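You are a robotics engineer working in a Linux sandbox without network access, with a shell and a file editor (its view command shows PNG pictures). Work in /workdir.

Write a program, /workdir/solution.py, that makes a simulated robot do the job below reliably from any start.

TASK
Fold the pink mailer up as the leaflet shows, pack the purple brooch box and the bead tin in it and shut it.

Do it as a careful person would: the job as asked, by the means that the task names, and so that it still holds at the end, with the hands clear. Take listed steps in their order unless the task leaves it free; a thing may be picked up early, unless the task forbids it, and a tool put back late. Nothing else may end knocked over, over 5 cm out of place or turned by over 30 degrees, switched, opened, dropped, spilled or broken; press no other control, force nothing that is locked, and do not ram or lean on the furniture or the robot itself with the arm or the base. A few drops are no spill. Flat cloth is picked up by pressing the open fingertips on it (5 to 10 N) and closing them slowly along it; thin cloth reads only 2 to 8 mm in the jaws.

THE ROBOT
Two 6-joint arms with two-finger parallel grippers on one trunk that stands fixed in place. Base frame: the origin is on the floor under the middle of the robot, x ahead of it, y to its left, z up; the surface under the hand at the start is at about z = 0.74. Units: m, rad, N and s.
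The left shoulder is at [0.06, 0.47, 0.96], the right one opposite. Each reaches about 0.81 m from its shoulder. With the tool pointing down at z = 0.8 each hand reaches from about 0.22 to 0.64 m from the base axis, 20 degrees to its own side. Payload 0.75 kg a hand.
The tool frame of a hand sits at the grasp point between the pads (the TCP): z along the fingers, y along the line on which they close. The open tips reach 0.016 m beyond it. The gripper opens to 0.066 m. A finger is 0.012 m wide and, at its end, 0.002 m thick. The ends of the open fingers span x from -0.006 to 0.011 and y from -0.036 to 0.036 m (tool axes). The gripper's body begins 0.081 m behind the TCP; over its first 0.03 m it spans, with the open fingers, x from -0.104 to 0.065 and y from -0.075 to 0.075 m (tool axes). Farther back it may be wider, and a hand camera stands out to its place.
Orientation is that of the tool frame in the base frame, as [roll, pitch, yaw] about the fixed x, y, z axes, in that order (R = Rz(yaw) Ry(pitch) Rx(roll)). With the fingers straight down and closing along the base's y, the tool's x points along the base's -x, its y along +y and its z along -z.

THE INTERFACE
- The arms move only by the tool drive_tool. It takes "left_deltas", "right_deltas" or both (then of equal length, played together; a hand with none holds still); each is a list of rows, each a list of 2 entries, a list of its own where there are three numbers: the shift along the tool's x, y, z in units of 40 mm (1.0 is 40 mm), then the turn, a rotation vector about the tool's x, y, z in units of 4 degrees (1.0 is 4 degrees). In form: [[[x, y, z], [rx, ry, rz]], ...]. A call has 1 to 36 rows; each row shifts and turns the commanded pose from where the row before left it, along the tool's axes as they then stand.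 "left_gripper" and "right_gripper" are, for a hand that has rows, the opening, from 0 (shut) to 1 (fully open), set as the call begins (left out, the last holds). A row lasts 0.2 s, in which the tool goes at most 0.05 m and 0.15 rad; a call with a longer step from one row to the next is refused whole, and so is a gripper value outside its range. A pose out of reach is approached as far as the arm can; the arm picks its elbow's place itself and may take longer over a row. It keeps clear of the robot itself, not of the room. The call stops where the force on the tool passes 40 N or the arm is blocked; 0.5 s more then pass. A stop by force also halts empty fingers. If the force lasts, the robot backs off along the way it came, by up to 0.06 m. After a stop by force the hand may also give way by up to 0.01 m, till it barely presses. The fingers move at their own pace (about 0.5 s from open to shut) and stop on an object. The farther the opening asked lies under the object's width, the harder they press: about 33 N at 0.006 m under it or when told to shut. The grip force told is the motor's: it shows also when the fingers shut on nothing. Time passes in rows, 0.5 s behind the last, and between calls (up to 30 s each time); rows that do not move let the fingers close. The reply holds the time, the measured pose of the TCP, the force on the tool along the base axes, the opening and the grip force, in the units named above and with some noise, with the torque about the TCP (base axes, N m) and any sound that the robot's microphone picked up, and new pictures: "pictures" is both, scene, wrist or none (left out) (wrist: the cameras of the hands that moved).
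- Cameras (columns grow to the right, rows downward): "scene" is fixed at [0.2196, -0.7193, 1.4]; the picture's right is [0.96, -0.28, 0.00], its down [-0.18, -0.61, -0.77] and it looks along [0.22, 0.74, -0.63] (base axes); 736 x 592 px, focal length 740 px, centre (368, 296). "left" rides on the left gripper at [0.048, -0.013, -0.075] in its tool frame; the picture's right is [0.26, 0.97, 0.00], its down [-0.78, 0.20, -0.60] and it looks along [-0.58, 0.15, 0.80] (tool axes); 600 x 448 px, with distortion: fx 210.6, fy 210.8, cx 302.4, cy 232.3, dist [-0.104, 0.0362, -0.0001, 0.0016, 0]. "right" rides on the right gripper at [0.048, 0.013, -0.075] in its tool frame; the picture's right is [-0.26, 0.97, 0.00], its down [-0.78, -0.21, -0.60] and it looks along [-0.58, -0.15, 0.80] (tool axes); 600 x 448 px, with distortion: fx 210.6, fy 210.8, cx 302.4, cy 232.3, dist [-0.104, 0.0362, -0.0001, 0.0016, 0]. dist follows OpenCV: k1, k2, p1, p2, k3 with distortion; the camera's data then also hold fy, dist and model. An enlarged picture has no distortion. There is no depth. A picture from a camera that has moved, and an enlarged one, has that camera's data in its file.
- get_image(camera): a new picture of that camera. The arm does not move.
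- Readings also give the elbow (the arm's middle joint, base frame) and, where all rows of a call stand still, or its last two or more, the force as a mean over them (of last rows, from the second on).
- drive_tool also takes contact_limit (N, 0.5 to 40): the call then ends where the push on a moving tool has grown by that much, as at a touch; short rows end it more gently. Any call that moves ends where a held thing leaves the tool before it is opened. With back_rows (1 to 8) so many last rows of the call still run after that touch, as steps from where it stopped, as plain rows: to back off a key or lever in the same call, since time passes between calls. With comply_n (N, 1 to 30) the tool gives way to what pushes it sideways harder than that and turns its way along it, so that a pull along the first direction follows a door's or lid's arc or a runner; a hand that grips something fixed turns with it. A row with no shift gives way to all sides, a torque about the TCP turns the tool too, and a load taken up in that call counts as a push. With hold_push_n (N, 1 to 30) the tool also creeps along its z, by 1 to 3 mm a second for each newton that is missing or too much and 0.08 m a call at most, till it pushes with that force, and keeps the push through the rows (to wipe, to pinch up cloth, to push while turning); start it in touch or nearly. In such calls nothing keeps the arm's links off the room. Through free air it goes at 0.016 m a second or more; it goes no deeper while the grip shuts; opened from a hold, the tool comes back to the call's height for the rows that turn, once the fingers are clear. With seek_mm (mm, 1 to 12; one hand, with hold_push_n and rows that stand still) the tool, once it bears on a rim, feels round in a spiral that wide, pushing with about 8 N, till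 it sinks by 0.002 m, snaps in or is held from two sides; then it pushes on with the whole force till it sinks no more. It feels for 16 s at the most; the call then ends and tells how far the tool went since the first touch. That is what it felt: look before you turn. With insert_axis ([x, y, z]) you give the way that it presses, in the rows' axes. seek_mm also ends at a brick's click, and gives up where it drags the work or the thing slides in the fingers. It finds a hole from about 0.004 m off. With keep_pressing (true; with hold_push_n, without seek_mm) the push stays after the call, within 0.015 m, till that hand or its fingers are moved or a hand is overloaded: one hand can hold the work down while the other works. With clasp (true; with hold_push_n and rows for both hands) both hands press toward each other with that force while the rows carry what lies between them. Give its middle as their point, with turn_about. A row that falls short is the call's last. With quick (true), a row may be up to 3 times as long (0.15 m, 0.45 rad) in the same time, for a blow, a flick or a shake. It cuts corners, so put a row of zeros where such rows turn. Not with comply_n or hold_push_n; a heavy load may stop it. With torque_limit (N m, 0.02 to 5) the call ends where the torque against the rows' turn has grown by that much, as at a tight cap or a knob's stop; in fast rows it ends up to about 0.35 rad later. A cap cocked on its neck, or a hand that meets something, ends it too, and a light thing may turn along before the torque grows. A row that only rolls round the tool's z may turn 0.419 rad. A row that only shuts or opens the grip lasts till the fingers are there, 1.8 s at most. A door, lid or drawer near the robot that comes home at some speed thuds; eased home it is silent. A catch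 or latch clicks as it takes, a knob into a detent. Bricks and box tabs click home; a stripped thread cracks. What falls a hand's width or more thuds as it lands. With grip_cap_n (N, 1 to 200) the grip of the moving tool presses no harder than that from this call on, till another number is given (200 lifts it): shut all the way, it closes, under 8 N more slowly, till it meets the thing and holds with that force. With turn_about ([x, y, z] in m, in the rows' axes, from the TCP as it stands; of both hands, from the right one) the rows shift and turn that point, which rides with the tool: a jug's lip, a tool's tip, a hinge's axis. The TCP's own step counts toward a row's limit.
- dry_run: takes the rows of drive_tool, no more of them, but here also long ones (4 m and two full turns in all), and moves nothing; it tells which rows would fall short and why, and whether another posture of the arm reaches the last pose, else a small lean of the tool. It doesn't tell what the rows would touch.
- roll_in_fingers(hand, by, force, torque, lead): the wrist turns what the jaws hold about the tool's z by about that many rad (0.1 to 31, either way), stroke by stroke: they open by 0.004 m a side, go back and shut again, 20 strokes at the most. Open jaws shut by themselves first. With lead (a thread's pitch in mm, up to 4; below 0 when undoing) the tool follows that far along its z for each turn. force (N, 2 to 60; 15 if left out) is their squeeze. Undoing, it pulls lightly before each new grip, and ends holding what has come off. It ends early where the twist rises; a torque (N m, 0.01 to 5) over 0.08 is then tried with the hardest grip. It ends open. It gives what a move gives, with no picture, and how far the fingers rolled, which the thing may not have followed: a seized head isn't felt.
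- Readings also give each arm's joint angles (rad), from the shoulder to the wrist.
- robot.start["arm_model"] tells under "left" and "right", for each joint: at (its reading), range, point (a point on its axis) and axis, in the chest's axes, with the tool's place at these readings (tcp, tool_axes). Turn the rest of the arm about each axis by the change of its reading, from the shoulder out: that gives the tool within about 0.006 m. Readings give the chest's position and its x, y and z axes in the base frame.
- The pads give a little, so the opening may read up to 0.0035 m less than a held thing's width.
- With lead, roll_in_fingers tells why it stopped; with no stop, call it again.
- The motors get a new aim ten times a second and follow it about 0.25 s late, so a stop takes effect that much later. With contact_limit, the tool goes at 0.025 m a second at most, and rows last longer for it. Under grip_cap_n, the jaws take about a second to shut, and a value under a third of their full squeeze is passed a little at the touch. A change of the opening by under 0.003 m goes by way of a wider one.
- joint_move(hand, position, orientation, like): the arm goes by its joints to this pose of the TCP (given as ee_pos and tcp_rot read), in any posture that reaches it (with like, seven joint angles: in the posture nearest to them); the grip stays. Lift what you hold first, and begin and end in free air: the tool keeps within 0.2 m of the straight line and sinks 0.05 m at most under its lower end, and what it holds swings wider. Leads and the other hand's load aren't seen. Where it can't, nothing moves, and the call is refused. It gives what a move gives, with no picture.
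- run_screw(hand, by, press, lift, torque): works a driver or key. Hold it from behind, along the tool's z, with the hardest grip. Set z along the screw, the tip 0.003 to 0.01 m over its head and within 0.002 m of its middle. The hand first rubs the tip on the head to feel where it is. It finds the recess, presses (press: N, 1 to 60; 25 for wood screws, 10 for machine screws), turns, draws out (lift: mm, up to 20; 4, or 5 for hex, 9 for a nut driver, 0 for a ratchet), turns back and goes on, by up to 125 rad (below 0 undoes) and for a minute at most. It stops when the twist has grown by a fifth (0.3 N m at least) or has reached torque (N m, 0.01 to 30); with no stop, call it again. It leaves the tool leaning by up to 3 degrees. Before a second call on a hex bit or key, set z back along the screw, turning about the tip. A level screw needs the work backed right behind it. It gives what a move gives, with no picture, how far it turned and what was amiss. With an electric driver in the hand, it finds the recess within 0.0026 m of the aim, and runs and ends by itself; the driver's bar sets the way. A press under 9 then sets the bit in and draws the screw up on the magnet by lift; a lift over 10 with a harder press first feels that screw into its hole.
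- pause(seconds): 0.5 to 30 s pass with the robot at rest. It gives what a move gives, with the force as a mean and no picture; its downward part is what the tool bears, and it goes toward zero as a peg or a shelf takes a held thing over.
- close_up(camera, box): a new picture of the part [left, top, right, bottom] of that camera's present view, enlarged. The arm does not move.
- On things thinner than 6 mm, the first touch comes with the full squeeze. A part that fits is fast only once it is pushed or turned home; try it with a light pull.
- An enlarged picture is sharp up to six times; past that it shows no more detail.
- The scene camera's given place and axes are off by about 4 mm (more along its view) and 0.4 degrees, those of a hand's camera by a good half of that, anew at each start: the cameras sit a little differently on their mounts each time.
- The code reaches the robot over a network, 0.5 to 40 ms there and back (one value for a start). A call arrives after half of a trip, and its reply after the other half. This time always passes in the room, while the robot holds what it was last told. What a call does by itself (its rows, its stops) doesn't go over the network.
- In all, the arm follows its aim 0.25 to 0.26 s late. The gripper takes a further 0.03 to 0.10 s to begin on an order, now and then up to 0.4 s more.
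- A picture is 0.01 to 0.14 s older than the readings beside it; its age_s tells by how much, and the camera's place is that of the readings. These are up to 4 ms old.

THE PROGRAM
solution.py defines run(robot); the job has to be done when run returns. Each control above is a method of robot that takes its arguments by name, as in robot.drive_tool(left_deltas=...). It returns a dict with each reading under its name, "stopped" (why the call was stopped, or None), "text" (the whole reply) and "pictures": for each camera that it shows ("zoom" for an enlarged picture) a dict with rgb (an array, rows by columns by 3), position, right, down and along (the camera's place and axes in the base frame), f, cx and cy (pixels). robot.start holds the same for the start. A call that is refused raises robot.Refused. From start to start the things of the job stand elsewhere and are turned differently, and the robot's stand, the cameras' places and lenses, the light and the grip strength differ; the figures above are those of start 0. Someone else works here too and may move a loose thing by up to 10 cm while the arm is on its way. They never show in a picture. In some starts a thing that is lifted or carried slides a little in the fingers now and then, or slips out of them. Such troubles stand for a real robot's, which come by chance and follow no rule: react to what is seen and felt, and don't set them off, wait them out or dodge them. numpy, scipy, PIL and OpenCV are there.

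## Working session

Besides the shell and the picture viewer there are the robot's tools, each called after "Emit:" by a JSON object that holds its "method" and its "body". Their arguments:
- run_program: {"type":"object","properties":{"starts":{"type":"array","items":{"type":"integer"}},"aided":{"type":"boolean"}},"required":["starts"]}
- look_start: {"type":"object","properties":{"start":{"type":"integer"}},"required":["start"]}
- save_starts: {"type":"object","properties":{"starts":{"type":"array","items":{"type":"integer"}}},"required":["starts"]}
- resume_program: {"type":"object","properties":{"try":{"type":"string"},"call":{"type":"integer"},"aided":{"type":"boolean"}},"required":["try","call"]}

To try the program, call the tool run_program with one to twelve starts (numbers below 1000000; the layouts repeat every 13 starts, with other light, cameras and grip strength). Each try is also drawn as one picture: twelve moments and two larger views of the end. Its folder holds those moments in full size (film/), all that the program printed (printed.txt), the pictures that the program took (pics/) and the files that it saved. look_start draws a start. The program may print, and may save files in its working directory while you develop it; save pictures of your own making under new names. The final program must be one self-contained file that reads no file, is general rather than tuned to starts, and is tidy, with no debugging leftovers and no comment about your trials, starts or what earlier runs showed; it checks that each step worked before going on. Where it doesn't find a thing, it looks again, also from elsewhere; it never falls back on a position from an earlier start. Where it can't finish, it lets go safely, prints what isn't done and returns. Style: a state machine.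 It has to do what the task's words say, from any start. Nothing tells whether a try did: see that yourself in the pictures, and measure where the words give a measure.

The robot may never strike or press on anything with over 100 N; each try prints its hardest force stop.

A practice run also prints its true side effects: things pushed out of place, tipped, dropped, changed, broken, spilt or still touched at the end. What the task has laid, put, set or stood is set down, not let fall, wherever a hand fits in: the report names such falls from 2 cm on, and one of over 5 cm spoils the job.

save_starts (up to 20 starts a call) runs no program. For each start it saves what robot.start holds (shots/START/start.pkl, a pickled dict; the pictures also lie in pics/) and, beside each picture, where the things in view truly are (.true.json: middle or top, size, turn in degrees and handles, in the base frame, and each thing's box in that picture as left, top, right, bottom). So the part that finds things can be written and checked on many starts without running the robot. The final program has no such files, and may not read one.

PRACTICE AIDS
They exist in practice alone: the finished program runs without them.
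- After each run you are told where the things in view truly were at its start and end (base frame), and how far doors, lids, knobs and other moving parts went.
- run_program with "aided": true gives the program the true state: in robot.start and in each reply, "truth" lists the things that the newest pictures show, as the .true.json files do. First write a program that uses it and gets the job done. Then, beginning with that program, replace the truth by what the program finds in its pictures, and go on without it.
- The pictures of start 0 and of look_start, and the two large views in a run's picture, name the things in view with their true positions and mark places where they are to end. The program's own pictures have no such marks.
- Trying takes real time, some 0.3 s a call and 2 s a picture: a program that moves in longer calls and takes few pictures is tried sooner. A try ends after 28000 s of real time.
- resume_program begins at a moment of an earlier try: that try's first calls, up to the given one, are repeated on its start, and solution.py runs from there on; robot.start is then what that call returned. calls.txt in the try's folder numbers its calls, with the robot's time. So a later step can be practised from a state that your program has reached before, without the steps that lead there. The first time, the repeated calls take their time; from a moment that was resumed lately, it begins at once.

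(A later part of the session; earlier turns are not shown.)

View /workdir/runs/045_start11/film.png

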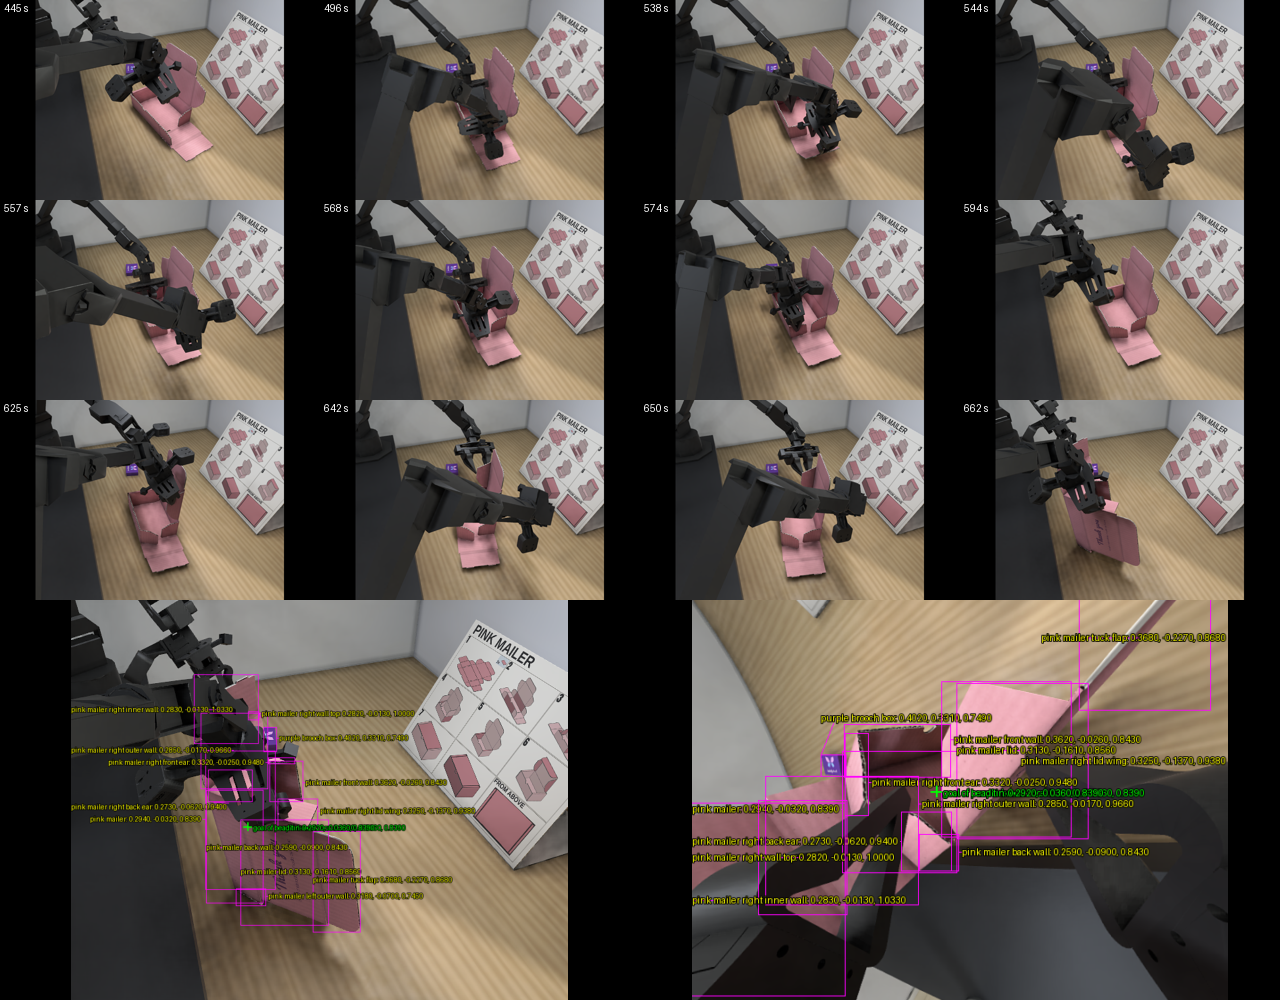

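```bash
cd /workdir; ls; ls src dev; wc -l src/*.py dev/*.py; cat src/p0_head.py src/p1_arms.py
```

```text
dev
mont.py
pics
runs
shots
solution.py
src
start0
tab.py
v
dev:
__pycache__
a1.py
a2.py
a3.py
a4.py
a5.py
a6.py
a7.py
a8.py
arm.py
blank.py
c1.py
c2.py
c3.py
c4.py
c5.py
c6.py
c7.py
cal11.pkl
dev.py
dry.py
fake.py
k1.py
kin.py
lib.py
st.py
view.py

src:
p0_head.py
p1_arms.py
p2_mailer.py
p5_moves.py
p6_steps.py
  101 src/p0_head.py
  231 src/p1_arms.py
   68 src/p2_mailer.py
  110 src/p5_moves.py
  289 src/p6_steps.py
   25 dev/a1.py
   21 dev/a2.py
   39 dev/a3.py
   21 dev/a4.py
   27 dev/a5.py
    8 dev/a6.py
    9 dev/a7.py
   15 dev/a8.py
  128 dev/arm.py
   55 dev/blank.py
    8 dev/c1.py
   13 dev/c2.py
   19 dev/c3.py
    3 dev/c4.py
   12 dev/c5.py
    9 dev/c6.py
   21 dev/c7.py
   65 dev/dev.py
   22 dev/dry.py
   58 dev/fake.py
   11 dev/k1.py
   44 dev/kin.py
    6 dev/lib.py
   78 dev/st.py
   83 dev/view.py
 1599 total
"""Fold the pink mailer, pack the brooch box and the bead tin in it, and shut it.

Lengths are in mm and angles in degrees, joint angles apart. Work on the mailer is planned in its
own frame: the origin is on the table under the middle of its floor, u runs to the robot's right,
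v toward the lid and z up.
"""
import cv2
import numpy as np
from scipy.ndimage import gaussian_filter1d, map_coordinates
from scipy.optimize import least_squares
from scipy.spatial import cKDTree
from scipy.spatial.transform import Rotation

U, V, Z = np.eye(3)
LEFT, RIGHT = -1, 1
SIDES = (LEFT, RIGHT)
NAME = {LEFT: "left", RIGHT: "right"}
TABLE = 740.0


class Trouble(Exception):
    """A step cannot be carried out."""


class Slip(Trouble):
    """What the jaws held has left them."""


# ---------------------------------------------------------------- geometry

def sin(degrees):
    return np.sin(np.radians(degrees))


def cos(degrees):
    return np.cos(np.radians(degrees))


def unit(vector):
    return np.asarray(vector, float) / np.linalg.norm(vector)


def wrap(degrees, period=360):
    return (degrees + period / 2) % period - period / 2


def turn(axis, degrees):
    x, y, z = axis
    cross = np.array([[0, -z, y], [z, 0, -x], [-y, x, 0]])
    return np.eye(3) + sin(degrees) * cross + (1 - cos(degrees)) * cross @ cross


def place(point=(0, 0, 0), axes=np.eye(3)):
    pose = np.eye(4)
    pose[:3, :3], pose[:3, 3] = axes, point
    return pose


def about(point, axis, degrees):
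    axes = turn(axis, degrees)
    return place(point - axes @ point, axes)


def nudge(change):
    """The pose for a shift and a rotation vector."""
    return place(change[:3], Rotation.from_rotvec(change[3:], degrees=True).as_matrix())


def apply(pose, points):
    return np.asarray(points, float) @ pose[:3, :3].T + pose[:3, 3]


def inverse(pose):
    return place(-pose[:3, :3].T @ pose[:3, 3], pose[:3, :3].T)


def rotation_vector(axes):
    return Rotation.from_matrix(axes).as_rotvec(degrees=True)


def gap(a, b):
    """The distance and the angle between two poses."""
    angle = np.arccos(np.clip((np.sum(a[:3, :3] * b[:3, :3]) - 1) / 2, -1, 1))
    return np.linalg.norm(a[:3, 3] - b[:3, 3]), np.degrees(angle)


def blend(a, b, share):
    swing = nudge(np.r_[0, 0, 0, share * rotation_vector(a[:3, :3].T @ b[:3, :3])])
    return place(a[:3, 3] + share * (b[:3, 3] - a[:3, 3]), a[:3, :3] @ swing[:3, :3])


def on_table(x, y, yaw):
    return place((x, y, TABLE), turn(Z, yaw))


def block(low, high, spacing=16):
    """Points that fill a box."""
    ranges = [np.linspace(a, b, int(np.ceil((b - a) / spacing)) + 1) for a, b in zip(low, high)]
    return np.stack(np.meshgrid(*ranges), -1).reshape(-1, len(low))


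# ---------------------------------------------------------------- arms

JOINTS = [0, 1, 3, 4, 5, 6]
JOINT_STIFFNESS = np.array([70, 280, 250, 78, 45, 12.0])    # N m / rad
USUAL_JOINTS = np.radians([40, 25, 90, 20, 60, 0])
OPEN = 66.0
TIP = np.array([2.0, 0.0, 16.0])                            # between the fingertips, tool frame
HULL = np.vstack([block((-4, -35, -15), (8, 35, 16)), block((-18, -52, -55), (20, 52, -20)),
                  block((-20, -72, -105), (20, 72, -70)), block((25, -25, -112), (65, 25, -78)),
                  block((-115, -24, -148), (-25, 24, -98), 24), block((-25, -25, -215), (25, 25, -105), 25)])


def tool(back, camera):
    """Tool axes for a hand whose wrist lies toward `back` and whose camera is toward `camera`."""
    z = -unit(back)
    x = unit(camera - z * (z @ camera))
    return np.c_[x, np.cross(z, x), z]


def finger(axes, toward, opening=OPEN):
    """The tip of the finger that stands toward a direction, in the tool frame."""
    return TIP + np.sign(axes[:, 1] @ toward) * opening / 2 * V


def at(point, axes, tip=TIP):
    return place(np.subtract(point, axes @ tip), axes)


class Hand:
    """One arm: its kinematics, its calibration and the aim that its motors have."""

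    def __init__(self, side, start):
        self.name = NAME[side]
        model = start["arm_model"][self.name]
        chest = np.array(start["chest position"])
        self.zero = np.array(model["at"])[JOINTS]
        self.limits = np.array(model["range"])[JOINTS]
        self.points = 1000 * (np.array(model["point"])[JOINTS] + chest)
        self.axes = np.array([unit(model["axis"][j]) for j in JOINTS])
        u, _, vt = np.linalg.svd(np.array(model["tool_axes"]).T)
        self.home = place(1000 * (model["tcp"] + chest), u @ vt)
        self.offsets = np.zeros(6)
        self.shift = np.zeros(3)
        self.mount = np.zeros(6)
        self.restart(start)

    def restart(self, reading):
        self.aim = self.pose_read(reading)
        self.joints = self.joints_read(reading)
        self.drift, self.bend = np.zeros(6), np.zeros(6)
        self.push = np.zeros(3)

    def chain(self, joints):
        """The tool's pose and the Jacobian at these joint angles."""
        axes, origin, points, directions = np.eye(3), np.zeros(3), [], []
        for point, axis, angle in zip(self.points, self.axes, np.degrees(joints - self.zero)):
            points.append(axes @ point + origin)
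            directions.append(axes @ axis)
            swing = turn(axis, angle)
            origin, axes = origin + axes @ (point - swing @ point), axes @ swing
        pose = place(origin, axes) @ self.home
        return pose, np.c_[np.cross(directions, pose[:3, 3] - np.array(points)), directions].T

    def invert(self, pose, joints):
        scale = np.array([1e-3, 1e-3, 1e-3, 1, 1, 1])
        for _ in range(40):
            now, jacobian = self.chain(joints)
            swing = np.radians(rotation_vector(pose[:3, :3] @ now[:3, :3].T))
            error, jacobian = scale * np.r_[pose[:3, 3] - now[:3, 3], swing], scale[:, None] * jacobian
            if np.abs(error).max() < 1e-5:
                return joints
            step = np.linalg.solve(jacobian.T @ jacobian + 1e-6 * np.eye(6), jacobian.T @ error)
            joints = joints + step * min(1, 0.4 / np.abs(step).max())
        raise Trouble(f"the {self.name} hand cannot reach its place")

    def pose_read(self, reading):
        axes = Rotation.from_euler("xyz", reading[self.name + "_tcp_rot"]).as_matrix()
        return place(1000 * np.array(reading[self.name + "_ee_pos"]), axes)

    def joints_read(self, reading):
        return self.invert(self.pose_read(reading), np.array(reading[self.name + "_joint angles"])[JOINTS])

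    def pose(self, joints):
        """Where the tool truly is when the joints read so."""
        return place(self.shift) @ self.chain(joints + self.offsets)[0]

    def solve(self, pose, near):
        joints = self.invert(place(-self.shift) @ pose, near + self.offsets) - self.offsets
        if np.any(joints < self.limits[:, 0]) or np.any(joints > self.limits[:, 1]):
            raise Trouble(f"the {self.name} arm cannot take the joint angles {np.degrees(joints).round()}")
        return joints

    def posture(self, pose):
        """The joints for a pose, with the wrist bent its usual way."""
        joints = self.invert(pose, USUAL_JOINTS)
        if joints[4] < 0:
            joints = joints * (1, 1, 1, 1, -1, 1) + (0, 0, 0, np.pi, 0, np.pi)
        return self.solve(pose, wrap(joints, 2 * np.pi))

    def between(self, start, end):
        """Joint angles on the straight way between two postures, a row apart."""
        count = 1
        while True:
            track = np.linspace(start, end, count + 1)
            poses = [self.pose(joints) for joints in track]
            size = max(np.max(np.divide(gap(a, b), (35, 7))) for a, b in zip(poses, poses[1:]))
            if size <= 1:
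                return list(track[1:])
            count = int(count * size) + 1

    def routes(self, pose, detours):
        """Joint tracks to a pose: the straight one first, then ones that step aside at either end or both."""
        start, end = self.joints, self.posture(pose)
        yield [start] + self.between(start, end)
        for detour in detours:
            for ends in (start,), (end,), (start, end):
                try:
                    stops = [start] + [self.solve(place(detour) @ self.pose(joints), joints) for joints in ends] + [end]
                except Trouble:
                    continue
                yield [start] + [joints for leg in zip(stops, stops[1:]) for joints in self.between(*leg)]

    def room(self, joints, obstacles):
        """The hand's distance from the obstacles, the table and the robot's stand."""
        x, y, z = apply(self.pose(joints), HULL).T
        stand = np.hypot(np.maximum(x - 180, 0), np.maximum(z - TABLE - 95, 0))
        return min(obstacles.query(np.c_[x, y, z], distance_upper_bound=40)[0].min(), z.min() - TABLE, stand.min())

    def aim_at(self, joints, force):
        """The pose to command for these joints: ahead of them by sag, friction and the wanted push."""
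        pose, jacobian = self.chain(joints)
        bend = jacobian.T @ np.r_[force, np.cross(pose[:3, :3] @ TIP, force)] / 1000 / JOINT_STIFFNESS
        self.drift = np.clip(self.drift + np.degrees(joints + bend - self.joints - self.bend) / 0.15, -1, 1)
        self.joints, self.bend = joints, bend
        load = np.sin(joints[1] + 0.2)
        sag = np.array([0, -0.05 - 0.6 * load, 0.1, 0, -0.15, 0])
        friction = np.array([0.08, 0.5 + 0.7 * load, 0.35, 0.1, 0.2, 0.15])
        self.aim = self.chain(joints + bend + np.radians(sag + friction * self.drift))[0]
        return self.aim


def divide(legs, step, swing):
    """Cuts legs, a pair of poses a hand, into equally many pieces and gives the pose after each."""
    count = max(1, int(np.ceil(np.max(np.array([gap(*leg) for leg in legs.values()]) / (step, swing)) - 0.01)))
    return {side: [blend(*leg, k / count) for k in range(1, count + 1)] for side, leg in legs.items()}


def row(start, end):
    step = inverse(start) @ end
    return [(step[:3, 3] / 40).tolist(), (rotation_vector(step[:3, :3]) / 4).tolist()]


class Arms:
    """Moves both hands. Poses and pushes are given in `frame`, in dicts by side."""

    def __init__(self, robot):
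        self.robot = robot
        self.reading = robot.start
        self.hands = {side: Hand(side, robot.start) for side in SIDES}
        self.frame = np.eye(4)

    def wanted(self, side):
        hand = self.hands[side]
        return inverse(self.frame) @ hand.pose(hand.joints)

    def reached(self, side):
        hand = self.hands[side]
        return inverse(self.frame) @ hand.pose(hand.joints_read(self.reading))

    def width(self, side):
        return 1000 * self.reading[NAME[side] + "_width"]

    def move(self, paths, step=20, swing=7, **options):
        """Goes in straight lines from pose to pose, at most `step` mm and `swing` degrees a row."""
        paths = {side: path if isinstance(path, list) else [path] for side, path in paths.items()}
        tracks = {side: [self.hands[side].joints] for side in paths}
        for index in range(max(map(len, paths.values()))):
            legs = {side: (self.hands[side].pose(tracks[side][-1]), self.frame @ path[min(index, len(path) - 1)])
                    for side, path in paths.items()}
            for side, poses in divide(legs, step, swing).items():
                for pose in poses:
                    tracks[side].append(self.hands[side].solve(pose, tracks[side][-1]))
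        self.play({side: track[1:] for side, track in tracks.items()}, **options)

    def travel(self, poses, obstacles, **options):
        """Goes by the joints through free air, making a detour where obstacles are near the way."""
        tracks = {}
        for side, pose in poses.items():
            hand, other = self.hands[side], self.hands[-side]
            others = [other.pose(other.joints)] if -side not in poses else [self.frame @ poses[-side]]
            tree = cKDTree(np.vstack([obstacles] + [apply(pose, HULL) for pose in others]))
            tracks[side], best = None, -np.inf
            for track in hand.routes(self.frame @ pose, [self.frame[:3, :3] @ way * size for size in (50, 110)
                                                         for way in (Z, (side, -0.3, 0.5), (side / 2, -1, 0.3))]):
                room = [hand.room(joints, tree) for joints in track]
                spare = min(room) - min(room[0], room[-1], 25)
                if spare > best + 2:
                    tracks[side], best = track[1:], spare
                if spare > -2:
                    break
        self.play(tracks, **options)

    def play(self, tracks, push=None, grip=None, stay=0, **options):
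        """Sends joint tracks; a push lasts till another is given."""
        aims = {side: [self.hands[side].aim] for side in tracks}
        length = max(map(len, tracks.values())) + stay
        before = {side: self.hands[side].push for side in tracks}
        for side, force in (push or {}).items():
            self.hands[side].push = self.frame[:3, :3] @ force
        for index in range(length):
            share, legs = min(1, (index + 1) / min(3, length)), {}
            for side, track in tracks.items():
                hand = self.hands[side]
                force = before[side] + share * (hand.push - before[side])
                legs[side] = aims[side][-1], hand.aim_at(track[min(index, len(track) - 1)], force)
            for side, poses in divide(legs, 48, 8.3).items():
                aims[side] += poses
        rows = {side: [row(*leg) for leg in zip(poses, poses[1:])] for side, poses in aims.items()}
        options.update({NAME[side] + "_gripper": opening / OPEN for side, opening in (grip or {}).items()})
        for first in range(0, max(map(len, rows.values())), 36):
            deltas = {NAME[side] + "_deltas": rows[side][first:first + 36] for side in rows}
            self.reading = self.robot.drive_tool(**deltas, **options)
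            if self.reading["stopped"]:
                for side in rows:
                    self.hands[side].restart(self.reading)
                raise (Slip if "left the tool" in self.reading["stopped"] else Trouble)(self.reading["stopped"])

    def wait(self, seconds):
        self.reading = self.robot.pause(seconds=seconds)
```

```bash
cd /workdir; cat src/p2_mailer.py src/p5_moves.py src/p6_steps.py
```

```text
# ---------------------------------------------------------------- the mailer

CARD = 2.8
HALF_WIDTH, HALF_DEPTH, WALL = 98.3, 61.5, 61.0
EAR_ROOT, EAR_TIP = 95.0, 152.6
TOP_ROOT, INNER_ROOT, INNER_TIP = 159.3, 166.2, 225.3
LID_ROOT, TUCK_ROOT, TUCK_TIP = 122.7, 241.8, 296.3
WING_ROOT, WING_TIP = 86.5, 139.3


def mirrored(half):
    return half + [(-u, v) for u, v in half[::-1]]


def panels():
    """Each panel's parent, a point of its crease, the way it lies from there, and its outline."""
    table = {
        "floor": (None, (0, 0), V, mirrored([(HALF_WIDTH, -HALF_DEPTH), (HALF_WIDTH, HALF_DEPTH)])),
        "front": ("floor", (0, -HALF_DEPTH), -V,
                  mirrored([(4, -112), (9, -116), (11, -121.8), (EAR_ROOT, -121.8), (EAR_ROOT, -HALF_DEPTH)])),
        "back": ("floor", (0, HALF_DEPTH), V, mirrored([(EAR_ROOT, HALF_DEPTH), (EAR_ROOT, LID_ROOT)])),
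        "lid": ("back", (0, LID_ROOT), V, mirrored([(WING_ROOT, LID_ROOT), (WING_ROOT, TUCK_ROOT)])),
        "tuck": ("lid", (0, TUCK_ROOT), V,
                 mirrored([(82.6, TUCK_ROOT), (83, 274.5), (81, 283), (76, 290), (69, 295), (61, TUCK_TIP)])),
    }
    ear = [(EAR_ROOT, 64), (EAR_TIP, 68.6), (EAR_TIP, 104.1), (128, 117.5), (EAR_ROOT, 119.6)]
    halves = {
        "wing": ("lid", WING_ROOT, [(WING_ROOT, 124.5), (96, 126.3), (104.6, 130.8), (113.4, 138), (122, 147.8),
                                    (130.5, 161.2), (WING_TIP, 175.5), (WING_TIP, 217), (WING_ROOT, 234.8)]),
        "back ear": ("back", EAR_ROOT, ear),
        "front ear": ("front", EAR_ROOT, [(u, -v) for u, v in ear]),
        "outer": ("floor", HALF_WIDTH, [(HALF_WIDTH, -62.3), (TOP_ROOT, -62.3), (TOP_ROOT, 62.3), (HALF_WIDTH, 62.3)]),
        "top": ("outer", TOP_ROOT, [(TOP_ROOT, -58.7), (INNER_ROOT, -58.3), (INNER_ROOT, 58.3), (TOP_ROOT, 58.7)]),
        "inner": ("top", INNER_ROOT, [(INNER_ROOT, -58.3), (INNER_TIP, -55.4), (INNER_TIP, 55.4), (INNER_ROOT, 58.3)]),
    }
    for side in SIDES:
        for name, (parent, root, outline) in halves.items():
            table[name, side] = ((parent, side) if parent in halves else parent, (side * root, 0), side * U,
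                                 [(side * u, v) for u, v in outline])
    return table


PANELS = panels()
CREASES = [name for name in PANELS if name != "floor"]


def filling(outline, spacing):
    """Points in the middle of the card that fill a panel."""
    outline = np.array(outline, np.float32)
    points = block(outline.min(0), outline.max(0), spacing)
    inside = [cv2.pointPolygonTest(outline, point, True) > -1 for point in points.tolist()]
    return np.c_[points[inside], np.full(sum(inside), CARD / 2)]


FILLING = {name: filling(outline, 9) for name, (_, _, _, outline) in PANELS.items()}


def folded(angles):
    """The pose of each panel in the mailer's frame; a panel's own frame is that of the flat blank."""
    poses = {}
    for name, (parent, root, way, _) in PANELS.items():
        if parent is None:
            poses[name] = np.eye(4)
        else:
            poses[name] = poses[parent] @ about(np.r_[root, CARD / 2], np.cross(way, Z), angles.get(name, 0))
    return poses


# ---------------------------------------------------------------- ways of handling card

NO_PUSH = np.zeros(3)
WORK_PLACE = 410.0


def leaning(side, lean, toward_lid=0):
    """The direction from fingertips to wrist, leaning outward and turned toward the lid."""
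    return np.array([side * sin(lean) * cos(toward_lid), sin(lean) * sin(toward_lid), cos(lean)])


def sweep(start, end, step=15):
    return np.linspace(start, end, int(np.ceil(abs(end - start) / step)) + 1)[1:]


class Folder:
    """The moves that the steps of the job are made of."""

    def __init__(self, robot):
        self.arms = Arms(robot)
        self.angles = {name: 0.0 for name in CREASES}

    def tip(self, side, tip=TIP):
        return apply(self.arms.reached(side), tip)

    def travel(self, poses, **options):
        card = [apply(self.arms.frame @ pose, FILLING[name]) for name, pose in folded(self.angles).items()]
        self.arms.travel(poses, np.vstack(card), **options)

    def shift(self, side, by, **options):
        return self.arms.move({side: place(by) @ self.arms.wanted(side)}, **options)

    def rise(self, *sides, height=90):
        """Lets go of any push and takes the fingertips straight up."""
        poses = {side: self.arms.wanted(side) for side in sides}
        paths = {side: place(Z * max(0, height - apply(pose, TIP)[2])) @ pose for side, pose in poses.items()}
        self.arms.move(paths, step=30, push={side: NO_PUSH for side in sides})

    def land(self, side, spot, axes, level, tip=TIP):
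        """Comes down on a surface at about this level and tells where it was met."""
        self.arms.move({side: at((*spot, level + 7), axes, tip)}, push={side: NO_PUSH})
        self.arms.move({side: at((*spot, level - 1), axes, tip)}, step=4, push={side: -3 * Z}, stay=1)
        return self.tip(side, tip)[2]

    def hold(self, side, spot, back, force=16, entry=(0, 0, 75), level=CARD + 2.5, camera=Z):
        """Pins the mailer to the table with the fingertips."""
        axes = tool(back, camera)
        self.travel({side: at(np.r_[spot, level] + entry, axes)}, grip={side: 0})
        level = self.land(side, spot, axes, level)
        self.arms.move({side: at((*spot, level), axes)}, push={side: -force * Z}, stay=2)

    def let_go(self, side, by=(0, 0, 80)):
        self.shift(side, 8 * Z, push={side: NO_PUSH})
        self.shift(side, by)

    def work(self, side, path, push, bracing=1.0, **options):
        """Moves one hand against the card while the other, which holds the mailer, braces against its push."""
        arms, path = self.arms, path if isinstance(path, list) else [path]
        held, brace = arms.wanted(-side), np.r_[-bracing * push[:2], arms.hands[-side].push[2]]
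        for _ in range(4):
            try:
                return arms.move({side: path, -side: held}, push={side: push, -side: brace}, **options)
            except Slip:
                path = path[np.argmin([gap(pose, arms.reached(side))[0] for pose in path]):]
        raise Trouble("the card keeps slipping from the fingers")

    def insist(self, side, ways, rounds, most=16):
        """Keeps a hand at its place along some directions, against the card's spring, while a crease gives."""
        arms = self.arms
        for _ in range(rounds):
            off = self.tip(side) - apply(arms.wanted(side), TIP)
            push = arms.frame[:3, :3].T @ arms.hands[side].push - 0.3 * sum(way * (way @ off) for way in ways)
            arms.move({side: arms.wanted(side)}, push={side: push * min(1, most / np.linalg.norm(push))}, stay=2)
            print('   off',off.round(1),push)

    def pry(self, side, root, way, length, camera, force=7, top=22, shorten=0):
        """Lifts a flat flap by the friction of a fingertip on its edge, till it keeps a little of the bend."""
        axes = tool(way * sin(6) + Z * cos(6), camera)
        tip = finger(axes, way)
        outside = root + way * (length + 3.5)
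        self.travel({side: at(outside + 80 * Z, axes, tip)}, grip={side: OPEN})
        level = self.land(side, outside[:2], axes, 1.5, tip) - 0.6

        def on_arc(angle, radius=length - shorten):
            return at(root + radius * (way * cos(angle) + Z * sin(angle)) + level * Z, axes, tip)

        self.work(side, on_arc(0, length - 1), -(force + 2) * way - 6 * Z, bracing=0.3, stay=3)
        self.note('touch')
        self.work(side, [on_arc(angle) for angle in sweep(0, top, 6)],
                  -force * (way * cos(top / 2) + Z * sin(top / 2)), bracing=0.7, step=9)
        self.insist(side, [Z * cos(top) - way * sin(top)], 4)
        self.note('pried')
        self.work(side, on_arc(top, length + 14), NO_PUSH, stay=1)

    def scoop(self, side, root, way, length, axes, depth=13):
        """Slides the lower finger under a raised edge; gives the poses that carry it round the crease."""
        tip = finger(axes, way)
        outside = root + way * (length + 7)
        self.travel({side: at(outside + 45 * Z + 8 * way, axes, tip)}, grip={side: OPEN})
        level = self.land(side, outside[:2], axes, 3, tip) + 1.5
        self.arms.move({side: at((*outside[:2], level), axes, tip)}, push={side: NO_PUSH}, stay=1)
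        self.note('low')

        def on_arc(angle, radius=length - depth):
            return at(root + radius * (way * cos(angle) + Z * sin(angle)) + level * Z, axes, tip)

        self.arms.move({side: on_arc(0)}, step=5)
        return on_arc


# ---------------------------------------------------------------- the steps of the job

class Job(Folder):

    def aside(self, *sides):
        """Takes hands out of the way, to where their cameras see the mailer."""
        poses = {side: at((side * 125, -75, 220), tool((side * 0.35, -0.45, 1), V)) for side in sides}
        self.travel(poses, grip={side: OPEN for side in sides})

    def slide_to(self, goal, force=4):
        """Drags the mailer under both hands to a pose on the table."""
        arms = self.arms
        for side in SIDES:
            self.hold(side, (side * 190, 0), leaning(side, 8, 20), force)
        start, held = arms.frame, {side: arms.wanted(side) for side in SIDES}
        paths = {side: [inverse(start) @ blend(start, goal, share) @ held[side] for share in sweep(0, 1, 0.25)]
                 for side in SIDES}
        push = {side: force * (0.55 * unit(paths[side][-1][:3, 3] - held[side][:3, 3]) - Z) for side in SIDES}
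        arms.move(paths, step=7, swing=2, push=push, stay=1)
        self.note('slid')
        arms.frame = goal
        self.rise(*SIDES)

    def take_wing(self):
        """Gets the jaws round the lid's left wing."""
        arms, root, length = self.arms, np.array([-WING_ROOT, 198, 0]), WING_TIP - WING_ROOT
        self.hold(RIGHT, (60, 198), leaning(RIGHT, 35))
        self.pry(LEFT, root, -U, length, -V)
        self.rise(LEFT, height=60)
        on_arc = self.scoop(LEFT, root, -U, length, tool(leaning(LEFT, 48), V))
        arms.move({LEFT: [on_arc(15), on_arc(30)]}, step=6, push={LEFT: NO_PUSH})
        self.angles["wing", LEFT] = 34
        arms.move({LEFT: self.on_wing(0, 0, 36, 30)}, grip={LEFT: 26})
        arms.move({LEFT: self.on_wing(0, 0, 36)}, grip={LEFT: 0}, stay=3)
        self.note('gripped')
        self.rise(RIGHT, height=30)

    @staticmethod
    def on_wing(wall, lid, wing, depth=18):
        pose = folded({"back": wall, "lid": lid, ("wing", LEFT): wing})["wing", LEFT]
        return pose @ at((-WING_ROOT - depth, 198, CARD / 2), tool((-cos(10), sin(10), 0), V))

    def crease_back(self, top=158):
        """Swings the lid over by its wing and presses the back wall so far that it stands upright when let go."""
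        arms = self.arms

        def swung(wall):
            lid = np.interp(wall, (60, 110, 145, 165), (0, -15, -18, -26))
            return self.on_wing(wall, lid, np.interp(wall, (0, 80, 120, 150), (36, 8, 0, -15)))

        def on_wall(wall):
            return at(apply(folded({"back": wall})["back"], (30, HALF_DEPTH + 50, 0)), tool(leaning(RIGHT, 18, 25), Z))

        def swing(start, end, push):
            for wall in sweep(start, end, 10) if DRY else ():
                self.angles.update({"back": wall, "lid": np.interp(wall, (60, 110, 145, 165), (0, -15, -18, -26)), ("wing", LEFT): np.interp(wall, (0, 80, 120, 150), (36, 8, 0, -15))})
                arms.move({LEFT: swung(wall)}, step=40, swing=12)
            if not DRY:
                arms.move({LEFT: [swung(wall) for wall in sweep(start, end, 10)]}, step=12, push={LEFT: push})

        self.hold(RIGHT, (-10, -42), leaning(RIGHT, 24, 0), entry=(0, 0, 25))
        swing(0, 60, -2 * V + Z)
        swing(60, 108, -3 * V - Z)
        arms.move({LEFT: swung(110)}, push={LEFT: -3 * V - 5 * Z}, stay=2)
        self.rise(RIGHT, height=12)
        self.note('free')
        self.shift(RIGHT, (220, -15, 90))
        swing(110, 148, -2 * V - 5 * Z)
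        self.note('over')
        arms.move({RIGHT: [place((170, 15, 70)) @ on_wall(130), place((0, 8, 25)) @ on_wall(130)]}, step=30)
        arms.move({RIGHT: [on_wall(140), on_wall(150), on_wall(top)], LEFT: [swung(148), swung(150), swung(top)]}, step=8,
                  push={RIGHT: -5 * Z, LEFT: -2 * Z})
        self.note('top')
        self.insist(RIGHT, [V, Z], 7)
        self.note('top')
        arms.move({RIGHT: place((0, 8, 25)) @ on_wall(130), LEFT: swung(148)}, push={RIGHT: NO_PUSH, LEFT: -2 * V - 3 * Z})
        self.shift(RIGHT, (190, 10, 45), step=30)
        swing(148, 95, NO_PUSH)
        arms.move({LEFT: swung(95)}, grip={LEFT: 40}, stay=2)
        arms.move({LEFT: self.on_wing(95, -10, 5, 85)})
        arms.move({LEFT: at((-190, 30, 190), tool(leaning(LEFT, 45), V))}, step=30)
        self.angles.update({"back": 88, "lid": 0, ("wing", LEFT): 5})

    def crease_front(self, top=149):
        arms, length = self.arms, 60.3
        root = np.array([36, -HALF_DEPTH, 0])
        self.hold(RIGHT, (86, 14), leaning(RIGHT, 42, 0), entry=(45, -20, 50))
        self.pry(LEFT, root, -V, length, -U, top=25)
        self.note('set')
        on_arc = self.scoop(LEFT, root, -V, length, tool(leaning(LEFT, 33, -62), -U), depth=10)
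        self.note('under')
        self.work(LEFT, [on_arc(angle) for angle in sweep(0, 60, 10)], 2 * Z + 2 * V, step=7)
        self.note('60')
        self.work(LEFT, [on_arc(angle) for angle in sweep(60, 110)], 4.5 * V, step=8)
        self.note('110')
        self.work(LEFT, [on_arc(angle) for angle in sweep(110, top, 10)], 3 * V - 5 * Z, step=8)
        self.note('top')
        self.insist(LEFT, [Z], 7)
        self.note('top')
        self.work(LEFT, [on_arc(angle) for angle in sweep(top, 70)], NO_PUSH, step=10)
        self.angles["front"] = 88
        self.rise(LEFT, height=90)
        self.let_go(RIGHT, (45, -20, 45))

    def fold_ear(self, side, end, top=142):
        """Pushes an ear of the front (end -1) or back wall round its upright crease."""
        arms, name = self.arms, ("front ear" if end < 0 else "back ear", side)
        wall = self.angles["front" if end < 0 else "back"]
        height = 15
        hinge = np.array([side * EAR_ROOT, end * (HALF_DEPTH + height / np.tan(np.radians(wall))), height])

        axes = tool(leaning(side, 52, -17), -V) if end > 0 else tool(leaning(side, 35), Z)

        def behind(angle, radius=43, off=5):
            way = side * cos(angle) * U - end * sin(angle) * V
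            return at(hinge + radius * way + off * (side * sin(angle) * U + end * cos(angle) * V), axes)

        first = self.angles[name]
        start = behind(first, off=26)
        self.travel({side: place(65 * Z + 55 * side * U) @ start}, grip={side: 0})
        arms.move({side: start})
        self.note('behind')
        arms.move({side: [behind(angle) for angle in sweep(first, top)]}, step=10)
        self.note('top')
        arms.wait(4)
        arms.move({side: [behind(angle) for angle in sweep(top, 55, 30)]}, step=14)
        self.angles[name] = 80
        self.shift(side, (side * 70, 0, 65))

    def fold_ears(self, side):
        self.hold(-side, (-side * 20, -20), leaning(-side, 21))
        for end in (1, -1):
            self.fold_ear(side, end)
        self.rise(-side)

    @staticmethod
    def on_flap(side, outer, roll, panel, reach, v=-33):
        """A point on the outside of a side flap, `reach` from its pair of top creases."""
        top = np.interp(roll, (0, 80, 180), (0, 60, 90))
        pose = folded({("outer", side): outer, ("top", side): top, ("inner", side): roll - top})[panel, side]
        return apply(pose, (side * (INNER_ROOT + reach if panel == "inner" else TOP_ROOT - reach), v, 0))

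    def raise_flap(self, side):
        """Brings a side flap up and over with one finger, so that it stays standing."""
        arms, way = self.arms, side * U
        root, length = np.array([side * HALF_WIDTH, -4, 0]), INNER_TIP - HALF_WIDTH
        self.pry(side, root + 64.4 * way, way, length - 64.4, -V, force=6, top=34)
        self.note('set')
        axes = tool(leaning(side, 48) - 0.2 * V, -V)
        tip = finger(axes, way)
        self.scoop(side, root, way, length, axes)
        self.note('under')
        shapes = (8, 6), (16, 13), (30, 25), (45, 42), (58, 60), (68, 78)
        path = [at(self.on_flap(side, *shape, "inner", 46, -4), axes, tip) for shape in shapes]
        self.work(side, path, -way, step=10)
        self.note('over')
        arms.wait(4)
        self.work(side, [place(12 * Z) @ path[-1], place(125 * way + 35 * Z) @ path[-1]], NO_PUSH)
        self.note('rest')

    def roll_flap(self, side):
        """Pinches the flap over the ears till its tabs are home."""
        arms, way = self.arms, side * U
        axes = tool(leaning(side, 56) - 0.2 * V, -V)
        tip = finger(axes, Z)
        arms.move({side: at((side * 195, -33, 103), axes, tip)})
        shapes = (46, 31), (60, 38), (72, 46), (82, 55)
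        self.work(side, [at(self.on_flap(side, *shape, "inner", 51), axes, tip) for shape in shapes], -way, step=10)
        self.note('up')
        for roll, depth, reach in ((68, 22, 47), (82, 22, 39), (95, 22, 32), (108, 22, 27), (120, 22, 24),
                                   (134, 22, 21), (148, 22, 20), (162, 22, 20), (180, 22, 20.5)):
            outer, inner = self.on_flap(side, 89, roll, "outer", depth), self.on_flap(side, 89, roll, "inner", reach)
            pose = at((outer + inner) / 2, tool(side * unit(np.cross(V, inner - outer)) - 0.2 * V, -V))
            self.work(side, pose, -way - 2.5 * Z, step=8, grip={side: min(OPEN, np.linalg.norm(inner - outer) - 1)})
            if roll>140: self.note(f'roll {roll}')
        self.work(side, pose, -Z, grip={side: 6}, stay=3)
        self.work(side, about(outer, -side * V, 16) @ pose, -5 * Z, swing=3, stay=3)
        self.note('turned')
        self.work(side, pose, NO_PUSH, grip={side: 26}, stay=1)
        self.rise(side, height=85)
        self.angles.update({("outer", side): 90, ("top", side): 80, ("inner", side): 100,
                            ("back ear", side): 90, ("front ear", side): 90})

    def seat_flap(self, side):
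        """Presses on top of a rolled side wall."""
        arms, spot = self.arms, (side * 92, -12)
        axes = tool(Z + 0.1 * side * U - 0.25 * V, -V)
        arms.move({side: at((*spot, 85), axes)}, grip={side: 0}, stay=2)
        level = self.land(side, spot, axes, 66)
        for force in 8, 14:
            arms.move({side: at((*spot, level - 1), axes)}, push={side: -force * Z}, stay=3)
        self.note(f'seated {level:.1f}')
        self.rise(side, height=90)

    def fold_side(self, side):
        self.hold(-side, (-side * 24, -18), leaning(-side, 21))
        self.raise_flap(side)
        self.roll_flap(side)
        self.seat_flap(side)
        self.let_go(-side, (-side * 10, 0, 85))

    def carry_to(self, side, goal):
        """Moves the mailer by a finished side wall."""
        arms = self.arms
        pose = at((side * 95, -22, 44), tool(Z - 0.3 * V, -V))
        self.travel({side: place(50 * Z - 15 * V) @ pose}, grip={side: 40})
        arms.move({side: pose})
        arms.move({side: pose}, grip={side: 0}, stay=3)
        arms.move({side: inverse(arms.frame) @ goal @ pose}, step=8, swing=3, stay=1)
        arms.frame = goal
        arms.move({side: pose}, grip={side: 40}, stay=2)
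        self.shift(side, 50 * Z - 15 * V)

    def on_panel(self, name, changes, spot, back, camera):
        """A pose with the fingers in a panel's plane; spot and directions are those of the flat blank."""
        return folded({**self.angles, **changes})[name] @ at((*spot, CARD / 2), tool((*back, 0), np.r_[camera, 0]))

    def bend_wings(self, top=85, lean=32):
        """Takes both wings between the jaws and turns them forward."""
        arms = self.arms

        def held(side, angle, out=0):
            back = np.array([side * sin(lean), cos(lean)])
            return self.on_panel(("wing", side), {("wing", side): angle}, (side * 121, 200) + out * back, back, (side, 0))

        first = {side: self.angles["wing", side] for side in SIDES}
        self.travel({side: held(side, first[side], 60) for side in SIDES}, grip={side: 44 for side in SIDES})
        arms.move({side: held(side, first[side]) for side in SIDES})
        arms.move({side: held(side, first[side]) for side in SIDES}, grip={side: 0 for side in SIDES}, stay=3)
        self.note('forked')
        arms.move({side: [held(side, angle) for angle in np.linspace(first[side], top, 7)] for side in SIDES}, swing=5)
        self.note('turned')
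        arms.wait(4)
        arms.move({side: [held(side, angle) for angle in sweep(top, 50)] for side in SIDES})
        self.angles.update({("wing", side): 45 for side in SIDES})
        arms.move({side: held(side, 50) for side in SIDES}, grip={side: 30 for side in SIDES}, stay=2)
        arms.move({side: held(side, 50, 55) for side in SIDES})
        self.note('bent')

    def crease_wings(self):
        """Pinches each wing toward the lid, one finger behind the lid, so that it stays square."""
        arms, lid = self.arms, folded(self.angles)["lid"]

        def astride(side, u, ahead, behind):
            axes = tool((side * sin(58), cos(58), 0), V)
            return lid @ at((side * u, 196, CARD / 2 + (ahead - behind) / 2), axes)

        def go(u, ahead, behind, **options):
            arms.move({side: astride(side, u, ahead, behind) for side in SIDES},
                      grip={side: ahead + behind for side in SIDES}, **options)

        self.travel({side: astride(side, 165, 28, 16) for side in SIDES}, grip={side: 44 for side in SIDES})
        go(88, 30, 14, step=10)
        self.note('88')
        go(66, 30, 3, step=6)
        self.note('66')
        go(52, 15, 2, step=4, stay=2)
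        self.note('pinched')
        arms.wait(4)
        self.note('pinched')
        go(66, 30, 10, step=6)
        go(150, 30, 14)
        self.angles.update({("wing", side): 88 for side in SIDES})

    def hold_rim(self, side, force=14):
        """Pins the mailer by the top of a finished side wall, clear of the lid's way."""
        self.hold(side, (side * 95.5, -22), leaning(side, 30), force, entry=(side * 25, 0, 35), level=66, camera=-V)

    def bend_tuck(self, side=RIGHT, top=92, lean=24):
        """Takes the tuck flap between the jaws and turns it forward."""
        arms, back = self.arms, np.array([side * sin(lean), cos(lean)])

        def held(angle, out=0):
            return self.on_panel("tuck", {"tuck": angle}, (side * 36, 274) + out * back, back, (side, 0))

        first = self.angles["tuck"]
        self.hold_rim(-side)
        self.travel({side: place(side * 85 * U) @ held(first, 10)}, grip={side: 44})
        arms.move({side: held(first)})
        arms.move({side: held(first)}, grip={side: 0}, stay=3)
        self.note('forked')
        arms.move({side: [held(angle) for angle in sweep(first, top)]}, swing=5)
        self.note('turned')
        arms.wait(3)
        arms.move({side: [held(angle) for angle in sweep(top, 52)]})
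        self.angles["tuck"] = 50
        arms.move({side: held(52)}, grip={side: 30}, stay=2)
        arms.move({side: held(52, 55)})
        self.let_go(-side, (-side * 30, 0, 30))
```

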